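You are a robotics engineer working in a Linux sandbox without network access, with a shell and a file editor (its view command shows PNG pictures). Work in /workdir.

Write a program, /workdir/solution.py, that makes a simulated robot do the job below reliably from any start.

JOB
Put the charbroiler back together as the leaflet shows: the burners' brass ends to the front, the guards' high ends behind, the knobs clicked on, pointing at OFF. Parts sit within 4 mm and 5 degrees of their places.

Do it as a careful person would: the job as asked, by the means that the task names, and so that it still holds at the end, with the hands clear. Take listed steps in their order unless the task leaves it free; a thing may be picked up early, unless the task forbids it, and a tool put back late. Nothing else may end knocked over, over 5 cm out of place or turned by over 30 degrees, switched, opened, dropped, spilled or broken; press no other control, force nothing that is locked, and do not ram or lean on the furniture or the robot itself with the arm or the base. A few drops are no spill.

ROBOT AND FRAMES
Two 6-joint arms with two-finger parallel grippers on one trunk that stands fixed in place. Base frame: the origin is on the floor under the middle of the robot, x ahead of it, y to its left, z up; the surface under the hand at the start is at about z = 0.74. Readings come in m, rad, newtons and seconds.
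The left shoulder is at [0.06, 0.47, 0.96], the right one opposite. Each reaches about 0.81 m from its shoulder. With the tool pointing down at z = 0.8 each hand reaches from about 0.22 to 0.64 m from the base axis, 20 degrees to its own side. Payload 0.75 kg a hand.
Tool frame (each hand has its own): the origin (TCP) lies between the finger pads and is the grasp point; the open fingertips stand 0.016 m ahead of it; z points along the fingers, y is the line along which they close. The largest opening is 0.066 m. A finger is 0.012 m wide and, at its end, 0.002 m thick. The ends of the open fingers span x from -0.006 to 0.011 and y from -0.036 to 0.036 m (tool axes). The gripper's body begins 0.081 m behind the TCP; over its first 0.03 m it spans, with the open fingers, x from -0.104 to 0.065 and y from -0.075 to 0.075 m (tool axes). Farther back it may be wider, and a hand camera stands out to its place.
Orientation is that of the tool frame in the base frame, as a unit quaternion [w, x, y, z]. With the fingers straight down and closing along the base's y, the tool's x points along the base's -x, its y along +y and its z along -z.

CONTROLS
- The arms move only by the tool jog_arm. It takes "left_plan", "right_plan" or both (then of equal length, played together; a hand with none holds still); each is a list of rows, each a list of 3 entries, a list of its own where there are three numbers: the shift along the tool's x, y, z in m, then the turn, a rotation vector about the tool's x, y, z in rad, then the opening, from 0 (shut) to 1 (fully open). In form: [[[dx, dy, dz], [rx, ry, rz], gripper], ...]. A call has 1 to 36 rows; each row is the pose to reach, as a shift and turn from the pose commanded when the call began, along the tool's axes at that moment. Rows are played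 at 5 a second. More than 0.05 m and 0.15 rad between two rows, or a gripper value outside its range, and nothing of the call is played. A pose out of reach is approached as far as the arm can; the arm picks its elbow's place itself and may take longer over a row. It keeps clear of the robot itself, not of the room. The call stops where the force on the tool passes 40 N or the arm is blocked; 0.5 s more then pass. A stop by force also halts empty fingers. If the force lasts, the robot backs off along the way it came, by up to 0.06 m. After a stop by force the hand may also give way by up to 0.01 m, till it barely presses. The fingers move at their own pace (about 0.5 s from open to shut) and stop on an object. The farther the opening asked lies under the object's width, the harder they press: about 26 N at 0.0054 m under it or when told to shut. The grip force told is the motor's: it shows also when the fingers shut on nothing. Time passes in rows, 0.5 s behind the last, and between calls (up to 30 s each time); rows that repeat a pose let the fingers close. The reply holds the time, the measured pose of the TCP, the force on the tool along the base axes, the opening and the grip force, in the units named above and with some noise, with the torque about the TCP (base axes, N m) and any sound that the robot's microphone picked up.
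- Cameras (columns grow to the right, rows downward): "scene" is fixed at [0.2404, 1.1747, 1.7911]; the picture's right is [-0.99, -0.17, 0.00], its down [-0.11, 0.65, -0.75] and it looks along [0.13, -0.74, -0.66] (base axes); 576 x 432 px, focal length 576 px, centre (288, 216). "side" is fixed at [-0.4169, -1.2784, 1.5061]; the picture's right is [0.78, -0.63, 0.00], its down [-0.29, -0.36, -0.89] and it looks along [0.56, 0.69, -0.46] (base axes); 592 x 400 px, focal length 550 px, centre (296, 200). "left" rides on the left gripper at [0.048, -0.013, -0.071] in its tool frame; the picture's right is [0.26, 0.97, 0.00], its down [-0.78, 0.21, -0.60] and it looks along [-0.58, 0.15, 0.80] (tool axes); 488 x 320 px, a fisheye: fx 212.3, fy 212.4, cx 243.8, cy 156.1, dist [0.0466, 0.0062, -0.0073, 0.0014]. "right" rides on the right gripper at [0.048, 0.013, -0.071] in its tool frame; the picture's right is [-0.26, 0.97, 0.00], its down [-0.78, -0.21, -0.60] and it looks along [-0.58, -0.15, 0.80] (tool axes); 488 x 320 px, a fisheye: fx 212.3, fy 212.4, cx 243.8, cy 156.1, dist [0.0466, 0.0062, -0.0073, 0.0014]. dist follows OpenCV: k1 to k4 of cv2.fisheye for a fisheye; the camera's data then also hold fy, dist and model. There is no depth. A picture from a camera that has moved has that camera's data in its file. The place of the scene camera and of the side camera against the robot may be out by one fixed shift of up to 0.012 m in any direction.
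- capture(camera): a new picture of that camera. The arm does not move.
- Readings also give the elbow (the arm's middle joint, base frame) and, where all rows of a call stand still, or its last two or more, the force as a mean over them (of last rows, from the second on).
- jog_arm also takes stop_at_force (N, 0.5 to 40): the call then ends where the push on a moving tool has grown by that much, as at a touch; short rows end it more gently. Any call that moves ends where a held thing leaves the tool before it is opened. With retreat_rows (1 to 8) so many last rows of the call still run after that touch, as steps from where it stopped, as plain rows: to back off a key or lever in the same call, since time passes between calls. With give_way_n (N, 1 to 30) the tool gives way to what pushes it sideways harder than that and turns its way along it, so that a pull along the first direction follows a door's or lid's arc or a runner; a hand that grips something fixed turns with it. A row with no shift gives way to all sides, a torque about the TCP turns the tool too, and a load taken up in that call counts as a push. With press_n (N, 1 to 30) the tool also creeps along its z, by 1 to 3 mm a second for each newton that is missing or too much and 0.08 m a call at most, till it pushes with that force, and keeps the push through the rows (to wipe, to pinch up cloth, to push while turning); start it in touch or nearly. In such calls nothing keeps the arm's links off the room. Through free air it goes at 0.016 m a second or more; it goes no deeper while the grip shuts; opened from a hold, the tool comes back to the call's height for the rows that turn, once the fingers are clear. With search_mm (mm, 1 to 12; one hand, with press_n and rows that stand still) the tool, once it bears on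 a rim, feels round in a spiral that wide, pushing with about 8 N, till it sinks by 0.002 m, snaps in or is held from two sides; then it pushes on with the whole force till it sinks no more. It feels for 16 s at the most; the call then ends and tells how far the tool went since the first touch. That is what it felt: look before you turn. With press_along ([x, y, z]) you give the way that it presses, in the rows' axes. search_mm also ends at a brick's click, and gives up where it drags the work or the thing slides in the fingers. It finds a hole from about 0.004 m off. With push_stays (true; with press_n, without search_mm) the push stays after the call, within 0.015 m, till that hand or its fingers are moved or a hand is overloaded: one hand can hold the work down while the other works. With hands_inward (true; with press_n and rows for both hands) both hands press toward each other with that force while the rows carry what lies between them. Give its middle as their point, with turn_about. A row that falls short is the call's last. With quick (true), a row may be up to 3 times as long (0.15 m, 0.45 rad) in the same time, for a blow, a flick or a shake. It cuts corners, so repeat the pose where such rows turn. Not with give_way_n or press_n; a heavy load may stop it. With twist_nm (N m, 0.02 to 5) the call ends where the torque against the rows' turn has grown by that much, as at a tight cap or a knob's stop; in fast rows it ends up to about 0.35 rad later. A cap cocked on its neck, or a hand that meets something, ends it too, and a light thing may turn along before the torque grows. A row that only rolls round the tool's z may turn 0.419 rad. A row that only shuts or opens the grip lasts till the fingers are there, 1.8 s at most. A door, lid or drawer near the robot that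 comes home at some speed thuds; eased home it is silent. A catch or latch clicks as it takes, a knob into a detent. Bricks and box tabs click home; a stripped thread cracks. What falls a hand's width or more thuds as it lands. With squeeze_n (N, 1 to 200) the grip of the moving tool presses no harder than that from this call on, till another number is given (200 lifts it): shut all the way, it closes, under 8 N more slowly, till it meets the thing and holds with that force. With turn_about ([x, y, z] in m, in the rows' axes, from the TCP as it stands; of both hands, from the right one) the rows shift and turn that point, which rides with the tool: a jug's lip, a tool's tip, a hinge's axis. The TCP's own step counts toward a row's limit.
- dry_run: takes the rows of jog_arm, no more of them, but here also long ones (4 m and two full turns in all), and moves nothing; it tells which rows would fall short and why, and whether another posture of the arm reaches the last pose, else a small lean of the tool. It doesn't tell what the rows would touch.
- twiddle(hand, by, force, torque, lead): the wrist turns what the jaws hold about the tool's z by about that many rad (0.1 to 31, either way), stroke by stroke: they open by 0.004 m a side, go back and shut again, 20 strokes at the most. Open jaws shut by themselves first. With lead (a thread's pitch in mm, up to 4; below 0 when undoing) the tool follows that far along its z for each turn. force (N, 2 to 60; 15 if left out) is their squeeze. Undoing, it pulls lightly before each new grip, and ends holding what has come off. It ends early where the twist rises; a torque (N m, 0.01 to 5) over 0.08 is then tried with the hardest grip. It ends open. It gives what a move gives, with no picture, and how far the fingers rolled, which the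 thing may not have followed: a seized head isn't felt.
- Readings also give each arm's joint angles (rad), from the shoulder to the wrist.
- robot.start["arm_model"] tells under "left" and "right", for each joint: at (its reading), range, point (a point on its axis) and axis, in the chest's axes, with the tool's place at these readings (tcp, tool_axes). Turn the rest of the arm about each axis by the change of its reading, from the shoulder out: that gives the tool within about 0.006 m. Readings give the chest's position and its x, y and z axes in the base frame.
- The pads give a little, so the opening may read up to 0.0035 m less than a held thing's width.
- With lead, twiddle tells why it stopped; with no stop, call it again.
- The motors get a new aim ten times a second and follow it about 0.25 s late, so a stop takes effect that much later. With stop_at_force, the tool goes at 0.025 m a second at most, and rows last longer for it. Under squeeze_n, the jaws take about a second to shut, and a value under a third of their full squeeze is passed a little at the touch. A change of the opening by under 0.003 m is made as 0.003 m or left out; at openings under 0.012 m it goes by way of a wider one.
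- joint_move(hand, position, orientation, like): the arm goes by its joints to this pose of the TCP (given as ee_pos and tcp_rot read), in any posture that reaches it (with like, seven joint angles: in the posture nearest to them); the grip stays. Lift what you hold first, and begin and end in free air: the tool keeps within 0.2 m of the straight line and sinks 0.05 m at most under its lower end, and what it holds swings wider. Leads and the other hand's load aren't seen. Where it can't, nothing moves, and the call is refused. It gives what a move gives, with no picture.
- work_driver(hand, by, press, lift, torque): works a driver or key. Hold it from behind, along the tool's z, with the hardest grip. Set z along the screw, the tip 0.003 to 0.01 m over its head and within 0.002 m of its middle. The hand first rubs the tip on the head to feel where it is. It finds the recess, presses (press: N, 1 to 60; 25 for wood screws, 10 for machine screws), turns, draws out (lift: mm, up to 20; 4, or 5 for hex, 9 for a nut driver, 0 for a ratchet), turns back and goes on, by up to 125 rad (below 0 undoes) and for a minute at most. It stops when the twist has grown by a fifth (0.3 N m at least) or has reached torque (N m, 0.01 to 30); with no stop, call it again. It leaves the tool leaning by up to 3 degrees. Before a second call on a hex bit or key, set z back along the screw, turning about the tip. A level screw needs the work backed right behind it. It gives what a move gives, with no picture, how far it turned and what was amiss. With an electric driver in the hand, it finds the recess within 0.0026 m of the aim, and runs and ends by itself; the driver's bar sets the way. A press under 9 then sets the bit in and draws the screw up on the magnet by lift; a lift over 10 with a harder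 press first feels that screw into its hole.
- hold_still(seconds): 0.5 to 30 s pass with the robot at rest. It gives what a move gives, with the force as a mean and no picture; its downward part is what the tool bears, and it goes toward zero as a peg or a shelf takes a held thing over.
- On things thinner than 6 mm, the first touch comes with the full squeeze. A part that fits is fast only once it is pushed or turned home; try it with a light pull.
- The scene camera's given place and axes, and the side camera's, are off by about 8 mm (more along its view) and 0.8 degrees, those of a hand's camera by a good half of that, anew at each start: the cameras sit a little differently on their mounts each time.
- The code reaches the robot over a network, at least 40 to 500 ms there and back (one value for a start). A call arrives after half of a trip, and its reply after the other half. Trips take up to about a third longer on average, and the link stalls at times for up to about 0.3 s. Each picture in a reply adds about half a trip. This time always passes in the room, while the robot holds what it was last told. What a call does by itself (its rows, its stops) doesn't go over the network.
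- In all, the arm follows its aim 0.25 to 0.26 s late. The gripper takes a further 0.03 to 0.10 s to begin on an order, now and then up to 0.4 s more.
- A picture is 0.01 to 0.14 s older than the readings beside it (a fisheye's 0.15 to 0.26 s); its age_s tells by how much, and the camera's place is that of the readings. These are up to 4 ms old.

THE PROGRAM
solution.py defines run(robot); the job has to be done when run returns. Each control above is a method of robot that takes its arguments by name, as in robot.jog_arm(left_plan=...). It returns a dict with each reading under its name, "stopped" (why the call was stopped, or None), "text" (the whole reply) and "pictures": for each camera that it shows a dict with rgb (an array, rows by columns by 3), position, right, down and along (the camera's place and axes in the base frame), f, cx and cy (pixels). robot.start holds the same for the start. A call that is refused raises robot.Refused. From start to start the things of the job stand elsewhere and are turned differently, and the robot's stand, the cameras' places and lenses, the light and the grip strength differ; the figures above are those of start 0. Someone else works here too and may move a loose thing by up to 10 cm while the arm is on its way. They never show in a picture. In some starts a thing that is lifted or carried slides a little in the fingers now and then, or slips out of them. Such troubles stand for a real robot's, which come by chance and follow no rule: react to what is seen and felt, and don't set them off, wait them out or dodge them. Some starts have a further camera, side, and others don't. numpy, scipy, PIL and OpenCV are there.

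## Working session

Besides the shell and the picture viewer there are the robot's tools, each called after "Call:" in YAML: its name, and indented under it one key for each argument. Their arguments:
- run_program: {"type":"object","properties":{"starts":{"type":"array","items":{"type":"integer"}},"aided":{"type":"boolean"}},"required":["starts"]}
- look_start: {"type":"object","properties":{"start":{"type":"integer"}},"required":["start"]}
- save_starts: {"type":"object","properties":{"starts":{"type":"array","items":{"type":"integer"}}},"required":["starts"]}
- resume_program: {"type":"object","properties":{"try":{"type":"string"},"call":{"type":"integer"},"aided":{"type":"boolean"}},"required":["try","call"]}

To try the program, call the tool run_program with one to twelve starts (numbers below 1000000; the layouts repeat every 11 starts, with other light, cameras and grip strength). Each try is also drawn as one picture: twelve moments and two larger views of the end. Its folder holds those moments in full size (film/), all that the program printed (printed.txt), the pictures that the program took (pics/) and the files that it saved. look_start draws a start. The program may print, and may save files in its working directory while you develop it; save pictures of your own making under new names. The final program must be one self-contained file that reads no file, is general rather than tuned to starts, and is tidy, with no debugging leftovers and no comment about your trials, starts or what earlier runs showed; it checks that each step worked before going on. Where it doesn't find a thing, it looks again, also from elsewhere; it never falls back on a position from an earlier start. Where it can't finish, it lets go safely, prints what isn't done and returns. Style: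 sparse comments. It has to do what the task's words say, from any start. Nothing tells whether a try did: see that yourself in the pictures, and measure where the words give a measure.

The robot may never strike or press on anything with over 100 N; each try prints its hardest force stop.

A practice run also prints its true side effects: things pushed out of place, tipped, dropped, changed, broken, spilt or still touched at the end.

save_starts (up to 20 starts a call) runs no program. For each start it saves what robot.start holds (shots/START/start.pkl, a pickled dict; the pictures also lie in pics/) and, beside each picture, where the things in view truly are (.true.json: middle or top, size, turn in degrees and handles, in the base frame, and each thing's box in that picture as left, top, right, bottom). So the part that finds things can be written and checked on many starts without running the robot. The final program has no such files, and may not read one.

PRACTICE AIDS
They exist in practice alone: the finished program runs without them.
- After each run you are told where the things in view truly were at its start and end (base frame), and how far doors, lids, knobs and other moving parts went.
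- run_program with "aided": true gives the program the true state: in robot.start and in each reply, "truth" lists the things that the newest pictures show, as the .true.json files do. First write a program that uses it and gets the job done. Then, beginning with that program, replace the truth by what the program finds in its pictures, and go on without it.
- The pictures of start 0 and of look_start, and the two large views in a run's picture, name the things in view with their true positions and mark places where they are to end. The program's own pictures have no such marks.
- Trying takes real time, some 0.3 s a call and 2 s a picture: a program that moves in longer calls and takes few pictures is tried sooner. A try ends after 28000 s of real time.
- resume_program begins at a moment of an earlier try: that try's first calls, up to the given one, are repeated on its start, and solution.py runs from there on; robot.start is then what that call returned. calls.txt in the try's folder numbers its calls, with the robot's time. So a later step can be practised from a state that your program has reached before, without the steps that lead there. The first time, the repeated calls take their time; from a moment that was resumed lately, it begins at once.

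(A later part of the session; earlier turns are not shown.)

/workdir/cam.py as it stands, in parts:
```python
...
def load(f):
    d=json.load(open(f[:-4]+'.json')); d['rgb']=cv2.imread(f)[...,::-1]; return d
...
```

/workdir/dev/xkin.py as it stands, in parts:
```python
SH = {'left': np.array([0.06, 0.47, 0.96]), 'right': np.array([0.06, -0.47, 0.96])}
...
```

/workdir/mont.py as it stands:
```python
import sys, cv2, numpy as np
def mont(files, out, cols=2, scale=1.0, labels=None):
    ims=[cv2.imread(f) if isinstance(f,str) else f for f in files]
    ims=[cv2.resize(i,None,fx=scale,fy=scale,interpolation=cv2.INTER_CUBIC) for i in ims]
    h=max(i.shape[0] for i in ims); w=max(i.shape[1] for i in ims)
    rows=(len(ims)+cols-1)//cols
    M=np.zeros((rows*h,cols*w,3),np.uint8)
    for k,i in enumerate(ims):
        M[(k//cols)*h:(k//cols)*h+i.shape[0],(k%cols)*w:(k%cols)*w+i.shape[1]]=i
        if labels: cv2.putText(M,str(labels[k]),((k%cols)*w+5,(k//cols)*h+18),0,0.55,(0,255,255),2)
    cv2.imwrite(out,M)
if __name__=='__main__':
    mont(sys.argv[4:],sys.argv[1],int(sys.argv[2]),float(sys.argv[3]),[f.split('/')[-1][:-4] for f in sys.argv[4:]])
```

```bash
mkdir -p /workdir/src; cd /workdir; cat > src/a_geom.py <<'E'
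"""Reassembles the charbroiler: burners, radiants, grates, guards, trough, knobs."""
import itertools

import cv2
import numpy as np
from scipy.ndimage import gaussian_filter1d
from scipy.spatial import ConvexHull
from scipy.spatial.transform import Rotation

MM = 0.001
DEG = np.pi / 180
TABLE = 0.74
HANDS = ('left', 'right')
norm = np.linalg.norm


# ---------------------------------------------------------------- rigid motions

def rot(v):
    return cv2.Rodrigues(np.asarray(v, float))[0]


def rx(a):
    c, s = np.cos(a), np.sin(a)
    return np.array([[1, 0, 0], [0, c, -s], [0, s, c]])


def ry(a):
    c, s = np.cos(a), np.sin(a)
    return np.array([[c, 0, s], [0, 1, 0], [-s, 0, c]])


def rz(a):
    c, s = np.cos(a), np.sin(a)
    return np.array([[c, -s, 0], [s, c, 0], [0, 0, 1]])


def frame(p=(0, 0, 0), R=np.eye(3)):
    T = np.eye(4)
    T[:3, :3], T[:3, 3] = R, p
    return T


def inv(T):
    return frame(-T[:3, :3].T @ T[:3, 3], T[:3, :3].T)


def flat(x, y, yaw, z=TABLE):
    return frame((x, y, z), rz(yaw))


def shifted(T, d):
    return frame(T[:3, 3] + d, T[:3, :3])


def twist(d):
    return frame(d[:3], rot(d[3:]))


def untwist(T):
    return np.r_[T[:3, 3], Rotation.from_matrix(T[:3, :3]).as_rotvec()]


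def adjoint(T):
    R, (x, y, z) = T[:3, :3], T[:3, 3]
    return np.block([[R, np.array([[0, -z, y], [z, 0, -x], [-y, x, 0]]) @ R], [np.zeros((3, 3)), R]])


def carry(T, P):
    return P @ T[:3, :3].T + T[:3, 3]


def unit(v):
    return v / np.maximum(norm(v, axis=-1, keepdims=True), 1e-12)


def yaw_of(T):
    return np.arctan2(T[1, 0], T[0, 0])


def wrap(a):
    return (a + np.pi) % (2 * np.pi) - np.pi


def spread(shift, turn):
    """Covariance of a twist from standard deviations in mm and degrees."""
    return np.diag(np.r_[np.broadcast_to(shift, 3) * MM, np.broadcast_to(turn, 3) * DEG] ** 2)


# ---------------------------------------------------------------- solid models (given in mm)

def box(x0, x1, y0, y1, z0, z1):
    return np.array(list(itertools.product((x0, x1), (y0, y1), (z0, z1))), float)


def prism(axis, a, b, outline):
    return np.array([np.insert(np.array(p, float), axis, c) for c in (a, b) for p in outline])


def circle(u, v, r, n=20):
    return [(u + r * np.cos(a), v + r * np.sin(a)) for a in (np.arange(n) + 0.5) * 2 * np.pi / n]


class Shape:
    """Convex solids, each with a tone, and points along the edges that a picture may show."""
    CREASE, HOLLOW, ROUND, MARK = range(4)

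    def __init__(self, solids, marks=(), step=2 * MM):
        self.corners = np.vstack([v for v, _ in solids] + [m[0] for m in marks]) * MM
        self.low, self.high = self.corners.min(0), self.corners.max(0)
        self.bounds = np.array([[v.min(0), v.max(0)] for v, _ in solids]) * MM
        planes, edges, first = [], [], 0
        for v, tone in solids:
            hull = ConvexHull(v * MM)
            eq = hull.equations
            planes.append(eq[np.unique(eq.round(4) + 0.0, axis=0, return_index=True)[1]])
            for f, others in enumerate(hull.neighbors):
                for g in others[others > f]:
                    bend = eq[f, :3] @ eq[g, :3]
                    if bend < 0.999:
                        a, b = np.intersect1d(hull.simplices[f], hull.simplices[g]) + first
                        edges.append((a, b, eq[f, :3], eq[g, :3], self.ROUND if bend > 0.9 else self.CREASE, tone))
            first += len(v)
        for v, tone in marks:
            for k in range(len(v)):
                out = unit(np.cross(v[(k + 1) % len(v)] - v[k], (0, 0, 1)))
                edges.append((first + k, first + (k + 1) % len(v), out, np.array([0, 0, 1.]), self.MARK, tone))
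            first += len(v)
        self.planes = np.vstack(planes)
        self.starts = np.cumsum([0] + [len(p) for p in planes[:-1]])
        a, b, n1, n2, kind, tone = (np.array(c) for c in zip(*edges))
        count = np.maximum(norm(self.corners[b] - self.corners[a], axis=1) // step, 1).astype(int)
        e = np.repeat(np.arange(len(a)), count)
        share = np.concatenate([(np.arange(n) + 0.5) / n for n in count])
        P = self.corners[a[e]] + share[:, None] * (self.corners[b[e]] - self.corners[a[e]])
        out, side = unit(n1 + n2)[e], unit(n1 - n2)[e]
        beyond, one, two = (self.depth(P + 0.4 * MM * d) < 0 for d in (out, side, -side))
        kind = kind[e]
        mark, hollow = kind == self.MARK, beyond & (one != two) & (kind == self.CREASE)
        keep = mark | hollow | ~(beyond | one | two) | ((kind == self.ROUND) & ~beyond)
        kind[hollow] = self.HOLLOW
        out = np.where(hollow[:, None], np.where(one[:, None], -side, side), out)
        self.edge, self.share, self.ends = e[keep], share[keep], (a[e][keep], b[e][keep])
        self.P, self.out, self.kind, self.tone = P[keep], out[keep], kind[keep], tone[e][keep]
        self.n1, self.n2 = n1[e][keep], n2[e][keep]
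        self.T = unit(self.corners[self.ends[1]] - self.corners[self.ends[0]])

    def depth(self, P):
        """How far points lie outside the nearest face plane; below zero inside."""
        return np.maximum.reduceat(P @ self.planes[:, :3].T + self.planes[:, 3], self.starts, 1).min(1)

    def distance(self, P):
        gap = np.maximum(self.bounds[:, 0] - P[:, None], P[:, None] - self.bounds[:, 1])
        boxed = np.where((gap > 0).any(2), norm(np.maximum(gap, 0), axis=2), -1)
        faced = np.maximum.reduceat(P @ self.planes[:, :3].T + self.planes[:, 3], self.starts, 1)
        return np.maximum(boxed, faced).min(1)

    def crossed(self, P, eye):
        """Whether the sight line through each point meets a solid before it, and behind it."""
        height = (P @ self.planes[:, :3].T + self.planes[:, 3]).astype(np.float32)
        rate = ((eye - P) @ self.planes[:, :3].T).astype(np.float32)
        rate[np.abs(rate) < 1e-9] = 1e-9
        t = -height / rate
        enter = np.maximum.reduceat(np.where(rate < 0, t, -np.inf), self.starts, 1)
        leave = np.minimum.reduceat(np.where(rate > 0, t, np.inf), self.starts, 1)
        hit = enter < leave
        return (hit & (leave > 0) & (enter < 1)).any(1), (hit & (leave <= 0)).any(1)
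E
cat > dev/shapes_p.py <<'E'
DIM = dict(w=150., wo=165., wb=168., x1=82., x2=102., x3=113., x4=124., x5=135., x6=138., xf=135., zf=37., z1=54., z2=85., z3=120., z4=132., zs=163., zb=236., z0=20., xp0=258., xp1=188., xk=143., kw=102., zp=84., zk=64., xs=230., sp=100., zst=94., rs=3.5,
    p1a=14., p1b=20., p1x=83., p1z=66., p2a=28., p2b=34., p2x=103., p2z=95., pit=100., sx=139., sz=173., sw0=147., sw1=168.,
    bb=-56., be=84., br=11., bw=12., bh=24., bmx0=-90., bmx1=-66., bmy=6.,
    rw=26., rs1=13., rh=26.5, rt=1.5,
    gw=29., gc=12., gz=12., gi=9.5, go=20.5, gs=20., gh=24., gm=4., gmz=14., gb=0., gt=2.,
    uw=12., uh=14., ut=1.25, ul=28., ux=10., uH=82.,
    tw=22., th=40., tt=1.5, tf=1.5,
    kr=18., kr2=17., kz=12., kl=17., kt=5., kh=30.5, km=1.5, kx=2.)
def defs(d):
    g = type('D', (), d); S = {}
    body = [(box(-g.xf, g.x5, -g.wo, g.wo, g.z0, g.zf), 'steel'), (box(g.x5, g.x6, -g.wb, g.wb, g.z0, g.zb), 'steel'),
            (box(-g.xp0, -g.xp1, -g.wo, g.wo, g.z0, g.zp), 'steel'), (box(-g.xp1, -g.xk, -g.wo, g.wo, g.z0, g.zk), 'steel'), (box(-g.xk, -g.xf, -g.wo, g.wo, g.z0, g.zp), 'steel')]
    for s in (-1, 1):
        far = g.x5 if s > 0 else g.xf
        body += [(box(-g.xf, g.x5, s*g.w, s*g.wo, g.z0, g.zs), 'steel'), (box(s*g.x4, s*far, -g.w, g.w, g.z0, g.z4), 'steel'),
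                 (box(-g.xp1, -g.xk, s*g.kw, s*g.wo, g.z0, g.zp), 'steel'), (box(-g.sx, -g.xf, s*g.sw0, s*g.sw1, g.zp, g.sz), 'steel')]
        body += [(box(s*x, s*g.x4, -g.w, g.w, g.zf, z), 'soot') for x, z in ((g.x1, g.z1), (g.x2, g.z2), (g.x3, g.z3))]
        for y in (-g.pit, 0, g.pit):
            for t in (-1, 1):
                body += [(box(s*g.p1x, s*g.x2, y+t*g.p1a, y+t*g.p1b, g.z1, g.p1z), 'soot'), (box(s*g.p2x, s*g.x3, y+t*g.p2a, y+t*g.p2b, g.z2, g.p2z), 'soot')]
    body += [(prism(2, g.zp, g.zst, circle(-g.xs, y, g.rs, 16)), 'brass') for y in (-g.sp, 0, g.sp)]
    S['body'] = (body, [])
    rect = lambda x0, x1, y, z: np.array([[x0, -y, z], [x1, -y, z], [x1, y, z], [x0, y, z]])
    S['burner'] = ([(box(-100, g.bb, -g.bw, g.bw, 0, g.bh), 'brass'), (box(g.be, 100, -g.bw, g.bw, 0, g.bh), 'iron'), (prism(0, g.bb, g.be, circle(0, 12, g.br)), 'iron')], [(rect(g.bmx0, g.bmx1, g.bmy, g.bh), 'iron')])
    S['radiant'] = ([(v, 'copper') for s in (-1, 1) for v in (prism(0, -111, 111, [(0, g.rh), (0, g.rh-g.rt), (s*g.rw, g.rs1), (s*g.rw, g.rs1-g.rt)]), box(-111, 111, s*g.rw, s*(g.rw-g.rt), 0, g.rs1-.2))], [])
    m = (g.gi+g.go)/2
    S['grate'] = ([(v, 'iron') for s in (-1, 1) for v in (prism(0, -122, 122, [(s*g.gi, g.gb), (s*g.go, g.gb), (s*g.go, g.gs), (s*(m+g.gt), g.gh), (s*(m-g.gt), g.gh), (s*g.gi, g.gs)]), box(s*(122-g.gc), s*122, -g.gw, g.gw, 0, g.gz))]+[(box(-g.gm, g.gm, -g.gi, g.gi, 2, g.gmz), 'iron')], [])
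    S['guard'] = ([(box(-133.5, 133.5, s*g.uw, s*(g.uw-2), 0, g.uh), 'steel') for s in (-1, 1)]+[(box(-133.5, 133.5, -g.uw, g.uw, g.uh-2, g.uh), 'steel'), (prism(1, -g.ut, g.ut, [(-133.5, g.uh), (133.5, g.uh), (133.5, g.uH), (g.ux, g.uH), (-133.5, g.ul)]), 'steel')], [])
    S['trough'] = ([(v, 'steel') for s in (-1, 1) for v in (box(-100, 100, s*g.tw, s*(g.tw-g.tt), 0, g.th), box(s*100, s*(100-g.tt), -g.tw, g.tw, 0, g.th))]+[(box(-100, 100, -g.tw, g.tw, 0, g.tf), 'steel')], [])
    S['knob'] = ([(np.vstack([prism(2, 0, 0, circle(0, 0, g.kr, 24))[:24], prism(2, g.kz, g.kz, circle(0, 0, g.kr2, 24))[:24]]), 'iron'), (box(-g.kl, g.kl, -g.kt, g.kt, g.kz, g.kh), 'iron')], [(rect(g.kx, g.kl-.5, g.km, g.kh), 'white')])
    return S
E
cat > src/c_vision.py <<'E'


# ---------------------------------------------------------------- fitting models to pictures

class Picture:
    def __init__(self, data):
        self.rgb = data['rgb'].astype(np.float32)
        self.grey = self.rgb.mean(2)
        self.focal = np.array([data['f'], data.get('fy', data['f'])])
        self.centre = np.array([data['cx'], data['cy']])
        self.dist = data['dist'] if data.get('model') == 'fisheye' else None
        axes = Rotation.from_matrix(np.array([data['right'], data['down'], data['along']]).T).as_matrix()
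        self.pose = frame(data['position'], axes)
        self.free = np.zeros(self.grey.shape, np.uint8)
        self.free[2:-2, 2:-2] = 1
        if self.dist is not None:
            v, u = np.indices(self.grey.shape)
            self.free[np.hypot(u - self.centre[0], v - self.centre[1]) > 0.485 * self.grey.shape[1]] = 0
        fine = np.abs(self.grey - cv2.GaussianBlur(self.grey, (0, 0), 1.5))
        self.noise = 1.5 * np.median(fine[self.free > 0]) + 0.2

    def project(self, P):
        if self.dist is None:
            return P[..., :2] / np.maximum(P[..., 2:], 1e-3) * self.focal + self.centre
        r = np.maximum(np.hypot(P[..., 0], P[..., 1]), 1e-9)
        a = np.minimum(np.arctan2(r, P[..., 2]), 1.5)
        k, a2 = self.dist, a * a
        scale = a * (1 + a2 * (k[0] + a2 * (k[1] + a2 * (k[2] + a2 * k[3])))) / r
        return P[..., :2] * scale[..., None] * self.focal + self.centre

    def read(self, layer, uv):
        grid = uv.reshape(-1, uv.shape[-2], 2).astype(np.float32)
        values = cv2.remap(layer, grid, None, cv2.INTER_LINEAR, borderMode=cv2.BORDER_REPLICATE)
        return values.reshape(uv.shape[:-1] + layer.shape[2:])

    def shows(self, uv):
        u, v = np.clip(np.rint(uv), 0, np.array(self.free.shape[::-1]) - 1).astype(int).reshape(-1, 2).T
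        return self.free[v, u].reshape(uv.shape[:-1]) > 0

    def outline(self, shape, T):
        """Mask of the pixels that a shape covers; T takes its points into the camera's frame."""
        mask = np.zeros_like(self.free)
        for lines in shape.wires:
            hull = cv2.convexHull(np.rint(self.project(carry(T, lines))).astype(np.int32))
            cv2.fillConvexPoly(mask, hull, 1)
        return mask


class Edges:
    """The edges of a shape that a picture should show at pose T (shape to camera)."""

    def __init__(self, pic, shape, T, others=(), backlit=False, spacing=3.0):
        self.pic, self.shape = pic, shape
        eye = inv(T)[:3, 3]
        uv = pic.project(carry(T, shape.P))
        sight = eye - shape.P
        one, two = (shape.n1 * sight).sum(1) > 0, (shape.n2 * sight).sum(1) > 0
        facing = np.select([shape.kind == shape.ROUND, shape.kind == shape.MARK], [one != two, two], one | two)
        i = np.flatnonzero(facing & pic.shows(uv))
        cells = np.c_[shape.edge[i], uv[i] // spacing].astype(np.int64) @ (1 << 24, 1 << 12, 1)
        i = i[np.sort(np.unique(cells, return_index=True)[1])]
        lifted = shape.P[i] + shape.out[i] * 0.4 * MM
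        hidden, backed = shape.crossed(lifted, eye) if len(i) else (np.zeros(0, bool),) * 2
        for other, pose in others:
            if len(i):
                into = inv(pose) @ T
                before, behind = other.crossed(carry(into, lifted), inv(pose)[:3, 3])
                hidden, backed = hidden | before, backed | behind
        self.index, backed = i[~hidden], backed[~hidden]
        i = self.index
        kind, tone = shape.kind[i], shape.tone[i]
        self.rim = (one != two)[i] & ~backed & (kind != shape.MARK) & (kind != shape.HOLLOW)
        self.sign = np.where(kind == shape.MARK, np.where(tone == 'white', -1, 1), self.rim & (tone == 'iron') & backlit)
        self.outward = np.where((kind == shape.MARK)[:, None], shape.n1[i], shape.out[i])
        self.edge = np.unique(shape.edge[i], return_inverse=True)[1]
        self.place(T)

    def __len__(self):
        return len(self.index)

    def place(self, T):
        P, R = self.shape.P[self.index], T[:3, :3]
        X = carry(T, P)
        self.uv = self.pic.project(X)
        slope = (self.pic.project(X[:, None] + 1e-5 * R.T) - self.uv[:, None]) / 1e-5
        self.along = unit(np.einsum('nk,nkc->nc', self.shape.T[self.index], slope))
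        across = self.along[:, ::-1] * (1, -1)
        flip = np.einsum('nk,nkc,nc->n', self.outward, slope, across) < 0
        self.across = np.where(flip[:, None], -across, across)
        g = np.einsum('nkc,nc->nk', slope, self.across)
        self.J = np.c_[g, np.cross(P, g)]

    def evidence(self, reach, step):
        """Edge strength across each point, for offsets from -reach to reach pixels."""
        pad = int(round(3 / step))
        offsets = np.arange(-int(reach / step) - pad, int(reach / step) + pad + 1) * step
        line = self.uv[:, None] + self.across[:, None] * offsets[:, None]
        band = line[:, None] + self.along[:, None, None] * np.arange(-3, 3.1, 1.5)[:, None, None]
        values = self.pic.read(self.pic.rgb, band).mean(1)
        first = gaussian_filter1d(values, 0.8 / step, axis=1, order=1) / step
        second = gaussian_filter1d(values - values.mean(1, keepdims=True), 1.0 / step, axis=1, order=2) / step ** 2
        strength = np.sqrt((first ** 2 + 1.5 * second ** 2).mean(2))
        signed = np.maximum(first.mean(2) * self.sign[:, None], 0)
        level = gaussian_filter1d(values.mean(2), 2 / step, axis=1)
        floor = 0.35 * self.pic.noise + 0.008 * level
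        strength = np.where(self.sign[:, None] != 0, signed, strength)
        floor = np.where(self.sign[:, None] != 0, floor + 0.04 * level, floor)
        inner = slice(pad, -pad)
        return offsets[inner], strength[:, inner], floor[:, inner], self.pic.shows(line)[:, inner]

    def match(self, window):
        """Offset of the likeliest edge near each point, and how clear it is (0 to 1)."""
        d, s, floor, shown = self.evidence(2.5 * window + 0.5, 0.5)
        peak = (s[:, 1:-1] >= s[:, :-2]) & (s[:, 1:-1] > s[:, 2:]) & shown[:, 1:-1]
        clear = (s ** 2 / (s ** 2 + 4 * floor ** 2))[:, 1:-1] * peak
        k = (clear * np.sqrt(s[:, 1:-1]) * np.exp(-0.5 * (d[1:-1] / window) ** 2)).argmax(1)
        n = np.arange(len(k))
        a, b, c = s[n, k], s[n, k + 1], s[n, k + 2]
        return d[k + 1] + np.clip(0.25 * (c - a) / np.maximum(2 * b - a - c, 1e-6), -0.25, 0.25), clear[n, k]

    def weights(self, offset, clear, window):
        """Inverse variances; the points of one edge share its error."""
        w = clear / (1 + (offset / window) ** 2) ** 2
        bias = 0.25 ** 2 + (0.2 * MM * norm(self.J[:, :3], axis=1)) ** 2
        return w / (0.7 ** 2 + np.bincount(self.edge, clear)[self.edge] * bias / 2)

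    def search(self, cov, rng, tries):
        """Twists within the covariance that lay the edges best on those of the picture."""
        root = np.linalg.cholesky(cov + 1e-14 * np.eye(6))
        A = self.J @ root
        reach = int(np.clip(3 * np.percentile(norm(A, axis=1), 80), 5, 45))
        _, s, floor, shown = self.evidence(reach, 1.0)
        table = s ** 2 / (s ** 2 + 9 * floor ** 2) * np.clip(s / gaussian_filter1d(s + 1e-3, 2.5, axis=1), 0, 1.6)
        table = (table - gaussian_filter1d(table, 6, axis=1)) * shown
        weight = 1 / np.sqrt(1 + np.bincount(self.edge)[self.edge] / 8)
        table = np.pad(table * weight[:, None], ((0, 0), (1, 1))).astype(np.float32)
        pick = rng.permutation(len(A))[:400]
        A, table = A[pick].astype(np.float32), table[pick]
        rows = np.arange(len(A)) * table.shape[1]
        gain = 60 / weight[pick].sum()
        sharp = A.T @ A / len(A)
        z = (rng.standard_normal((tries, 6)) * 1.2).astype(np.float32)
        z[0] = 0
        for blur, keep in ((2.5, 60), (1.6, 40), (1.0, 20), (0.6, 10), (0.6, 10)):
            soft = gaussian_filter1d(table, blur, axis=1).ravel() * max(blur, 1)
            columns = np.clip(z @ A.T + (reach + 1.5), 0, 2 * reach + 2).astype(np.int32)
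            score = gain * soft[columns + rows].sum(1) - 0.5 * (z ** 2).sum(1)
            order = np.argsort(-score)
            best = []
            while len(order) and len(best) < keep:
                best.append(z[order[0]])
                gap = z[order] - best[-1]
                order = order[((gap @ sharp) * gap).sum(1) > (0.8 * blur) ** 2]
            best = np.array(best)
            jitter = np.linalg.cholesky(np.linalg.inv(sharp / (0.45 * blur) ** 2 + 2 * np.eye(6)))
            z = np.vstack([best] * 60)
            z[len(best):] += rng.standard_normal((len(z) - len(best), 6)) @ jitter.T
        return best @ root.T


class Fit:
    """Pose of a shape in the camera's frame, from a guess with a covariance in the shape's own axes."""

    def __init__(self, pic, shape, guess, cov, others=(), backlit=False, tries=3000, runs=2):
        self.pose, self.cov, self.info = guess, cov, np.zeros((6, 6))
        self.count = self.support = self.rim_support = 0
        self.surprise, self.merit = 0.0, -np.inf
        self.pull = np.zeros(6)
        edges = Edges(pic, shape, guess, others, backlit)
        if len(edges) < 12:
            return
        starts = edges.search(cov, np.random.default_rng(0), tries)[:runs] if tries else np.zeros((1, 6))
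        prior = np.linalg.inv(cov + 1e-14 * np.eye(6))
        for start in starts:
            T = guess @ twist(start)
            moved = [(other, T @ inv(guess) @ pose) if rides else (other, pose) for other, pose, rides in
                     ((o[0], o[1], False) for o in others)]
            edges = Edges(pic, shape, T, moved, backlit)
            if len(edges) < 12:
                continue
            for window in (2.0, 1.4, 1.0, 1.0):
                offset, clear = edges.match(window)
                away = untwist(inv(guess) @ T)
                step = np.zeros(6)
                for _ in range(4):
                    w = edges.weights(offset - edges.J @ step, clear, window)
                    info = edges.J.T @ (edges.J * w[:, None])
                    step = np.linalg.solve(info + prior, edges.J.T @ (w * offset) - prior @ away)
                T = T @ twist(step)
                left = offset - edges.J @ step
                edges.place(T)
            away = untwist(inv(guess) @ T)
            hit = clear * np.exp(-0.5 * (left / 0.8) ** 2)
            share = 1 / np.sqrt(1 + np.bincount(edges.edge)[edges.edge] / 8)
            support = hit @ share / share.sum()
            merit = 80 * support - 0.5 * away @ prior @ away
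            if merit > self.merit:
                self.pose, self.info, self.cov = T, info, np.linalg.inv(info + prior)
                self.count, self.support, self.merit = len(edges), support, merit
                self.rim_support = hit[edges.rim].mean() if edges.rim.any() else 0
                self.surprise, self.pull = away @ prior @ away, prior @ away
                self.edges, self.hit = edges, hit
E
python3 - <<'E'
s=open('/workdir/src/c_vision.py').read()
a=s.index("            moved = [(other"); b=s.index("            if len(edges) < 12:\n                continue")
s=s[:a]+"            edges = Edges(pic, shape, T, others, backlit)\n"+s[b:]
a=s.index("    def outline(self"); b=s.index("class Edges")
s=s[:a].rstrip()+"\n\n\n"+s[b:]
open('/workdir/src/c_vision.py','w').write(s)
E
cat > off.py <<'E'
import pickle, time, json, glob
for f in ('src/a_geom.py','src/c_vision.py','dev/shapes_p.py'): exec(open('/workdir/'+f).read())
from mont import mont
np.set_printoptions(precision=3, suppress=True, linewidth=170)
def draw(pic,items,s=2,gamma=.6):
    im=cv2.resize((255*(pic.rgb[...,::-1]/255)**gamma).astype(np.uint8),None,fx=s,fy=s,interpolation=cv2.INTER_CUBIC)
    for e,hit in items:
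        for k,uv in enumerate(e.uv):
            h=1 if hit is None else hit[k]
            cv2.circle(im,tuple(np.rint(((uv+.5)*s-.5)*8).astype(int)),6,(0,255,0) if h>.4 else (0,0,255),-1,cv2.LINE_AA,3)
    return im
def darkmask(pic,hand):
    poly=np.array([[0,320],[0,205],[50,200],[171,122],[186,144],[164,320],[0,320],[408,320],[315,112],[315,84],[488,108],[488,320]])
    if hand=='left': poly=poly*[-1,1]+[487,0]+[-0,10]
    m=np.zeros_like(pic.free); cv2.fillPoly(m,[poly.astype(np.int32)],1); return cv2.dilate(m,np.ones((9,9),np.uint8))
E
cat > t1.py <<'E'
exec(open('off.py').read())
b=pickle.load(open('ba0.pkl','rb'))
t=time.time(); SH={k:Shape(*v) for k,v in defs(DIM).items()}; print(time.time()-t,{k:len(s.P) for k,s in SH.items()})
B=flat(*b['body']); ims=[]
for i,(p,R) in b['poses'].items():
    pic=Picture(b['V'][i][0]); pic.free[darkmask(pic,'right')>0]=0
    T=inv(frame(p,R))@B; t=time.time()
    f=Fit(pic,SH['body'],T,spread(2,.4))
    print(i,'%.2fs'%(time.time()-t),f.count,'%.2f'%f.support,'%.1f'%f.surprise,'%.2f'%pic.noise,untwist(inv(T)@f.pose)*[1e3,1e3,1e3,57,57,57])
    if i in(57,66,108,95): ims.append(draw(pic,[(f.edges,f.hit)]))
mont(ims,'view/a.png',2)
E
python3 t1.py
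```

```text
0.2349717617034912 {'body': 8081, 'burner': 1786, 'radiant': 824, 'grate': 1804, 'guard': 1793, 'trough': 1140, 'knob': 370}
52 0.16s 975 0.54 3.9 1.11 [-2.123 -1.024 -1.037  0.311 -0.208  0.468]
57 0.15s 1087 0.45 3.4 1.06 [-0.101  1.036 -1.154 -0.43   0.094 -0.496]
63 0.28s 1208 0.45 6.8 1.15 [-1.093  1.076 -1.76   0.1    0.881  0.282]
66 0.32s 1376 0.46 11.7 1.14 [-1.279 -0.311 -2.526  0.252  1.211 -0.042]
68 0.32s 1325 0.47 9.7 1.23 [-0.906  0.287 -2.419 -0.244  1.086  0.183]
73 0.29s 1147 0.52 11.5 1.22 [-0.327  0.394 -1.258  0.217  1.298  0.119]
78 0.30s 1243 0.52 4.1 1.27 [ 1.411 -1.141  1.372 -0.58   0.292  0.151]
85 0.35s 1547 0.52 2.6 1.40 [ 0.4   -2.035  0.917  0.143  0.425  0.034]
92 0.26s 1031 0.48 6.7 1.27 [-0.344  0.906 -0.639  0.426  0.907 -0.015]
95 0.20s 685 0.52 6.6 1.22 [ 0.824  0.426  0.028 -0.486  0.877  0.078]
101 0.14s 684 0.48 6.5 1.06 [ 0.685  2.566 -2.374  0.146 -0.581 -0.407]
106 0.18s 1063 0.51 7.6 1.41 [ 3.255  0.414 -3.282 -0.277 -0.439  0.294]
108 0.22s 1158 0.45 3.9 1.24 [-1.331  0.63  -1.42  -0.47   0.437  0.217]
113 0.20s 1336 0.47 6.3 1.28 [-2.184 -0.115 -2.143  0.178  0.768  0.014]
115 0.20s 1341 0.46 2.7 1.22 [-0.506 -2.004  0.471 -0.338  0.067 -0.353]
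121 0.18s 1037 0.53 2.4 1.23 [-1.422 -0.717  1.901 -0.336  0.089  0.131]
127 0.09s 435 0.56 2.0 1.08 [-0.932 -0.75  -0.191 -0.307  0.391 -0.076]
129 0.12s 712 0.52 0.9 1.16 [ 0.248  0.45   1.58  -0.148  0.082  0.066]
135 0.18s 1221 0.48 3.3 1.33 [-0.993 -0.12   0.529 -0.607  0.308  0.13 ]
140 0.22s 1727 0.46 9.6 1.38 [-1.305  3.637  1.069  0.503  0.401  0.689]
145 0.22s 1786 0.44 5.5 1.35 [-2.463 -0.34   1.289 -0.189  0.721  0.007]
151 0.14s 839 0.58 8.4 1.42 [-1.062 -2.484  3.414  0.11   0.312  0.69 ]
156 0.13s 639 0.58 11.7 1.13 [-2.132  1.372  2.116  0.368  0.68   0.909]
```

View /workdir/view/a.png

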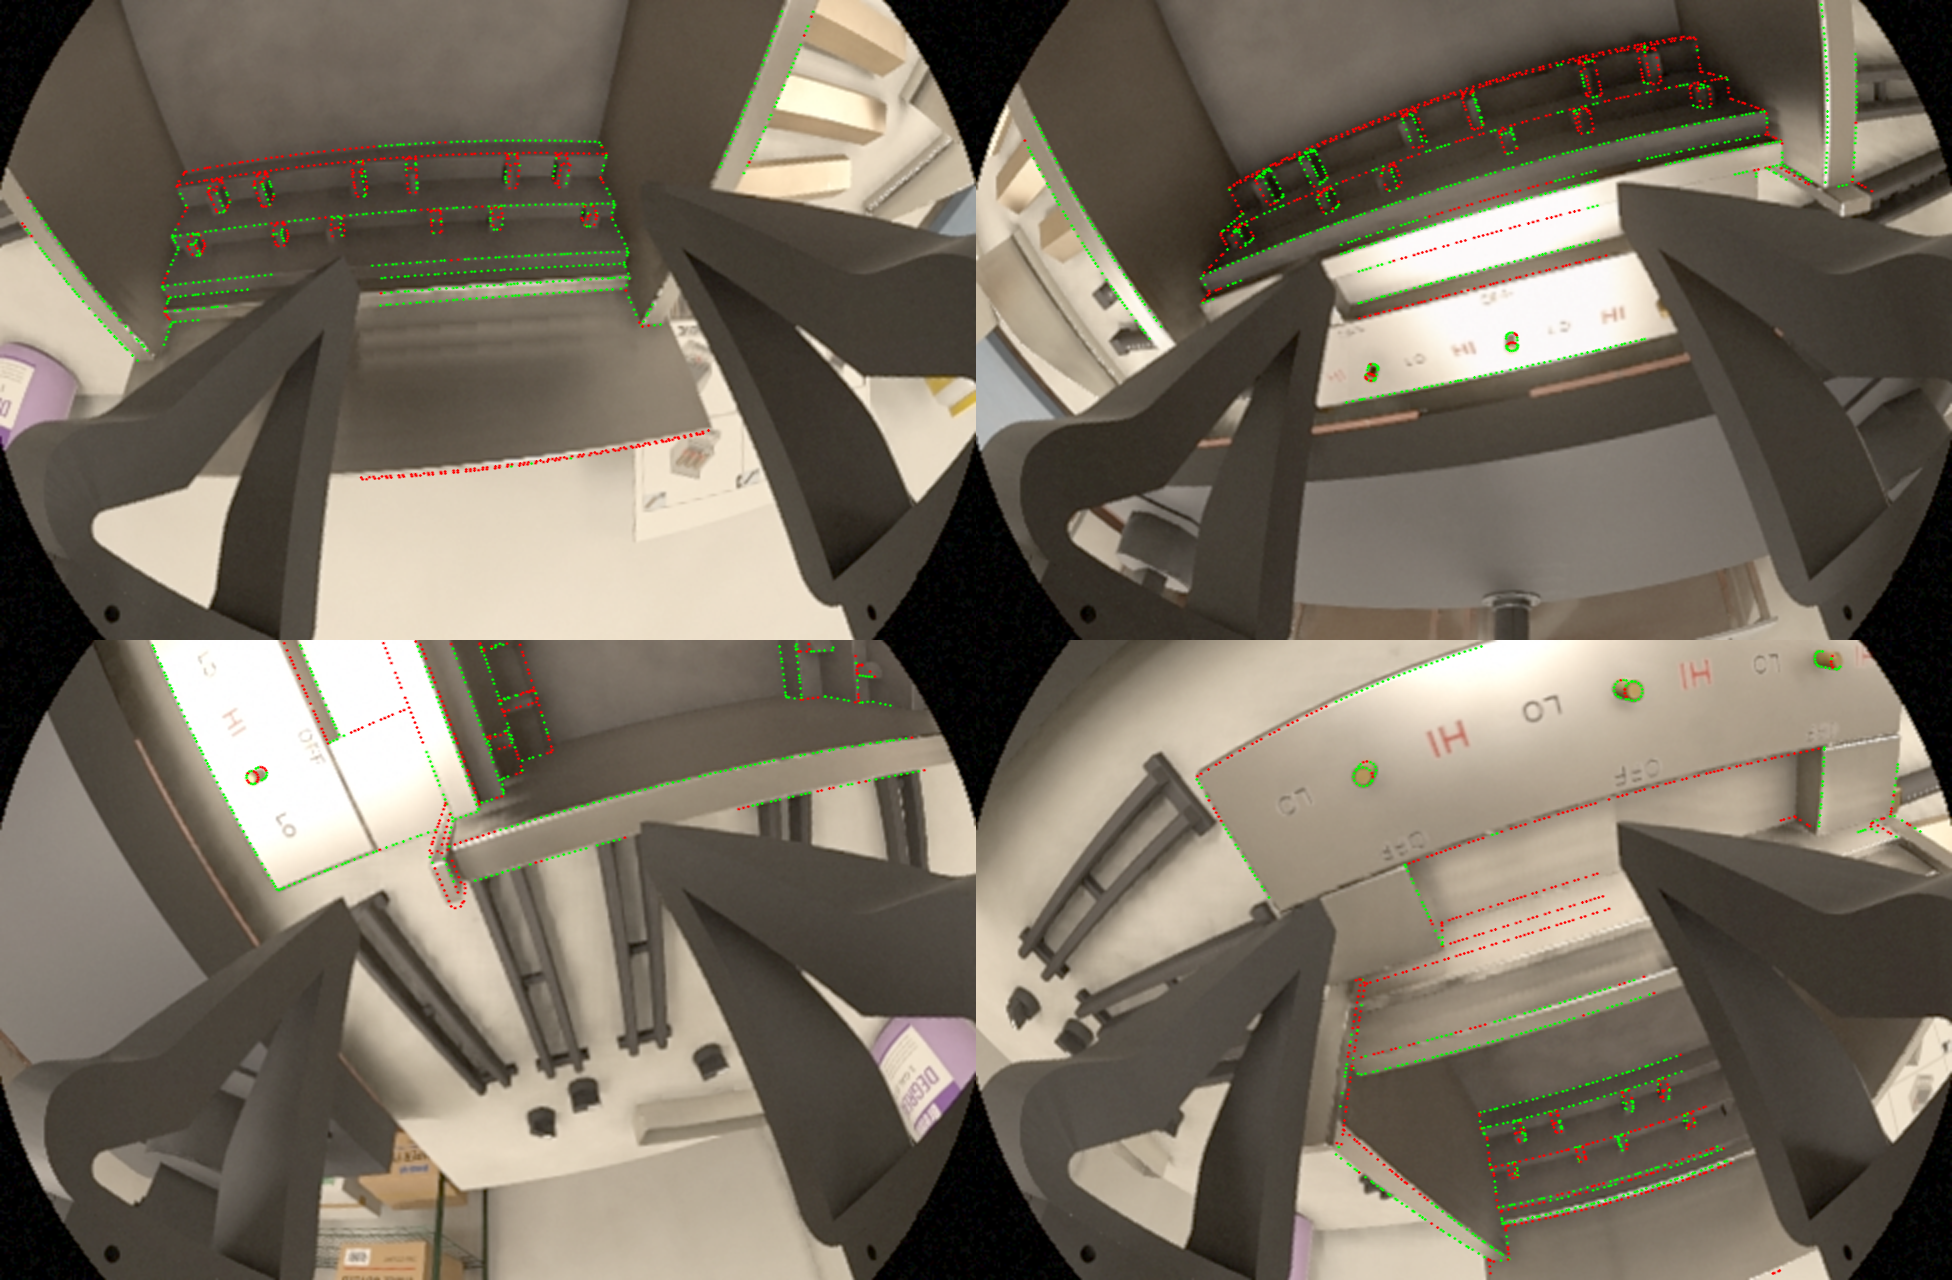

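```bash
cd /workdir; ls; wc -l src/* dev/*
```

```text
ba0.pkl
ba0.py
cam.py
dev
gen1.py
gen2.py
mont.py
off.py
pics
runs
shots
solution.py
src
start0
t1.py
view
zoom.py
  167 src/a_geom.py
  192 src/c_vision.py
   14 dev/e1.py
    9 dev/e2.py
   20 dev/e3.py
   31 dev/shapes_p.py
   45 dev/xkin.py
   34 dev/xlib.py
  512 total
```

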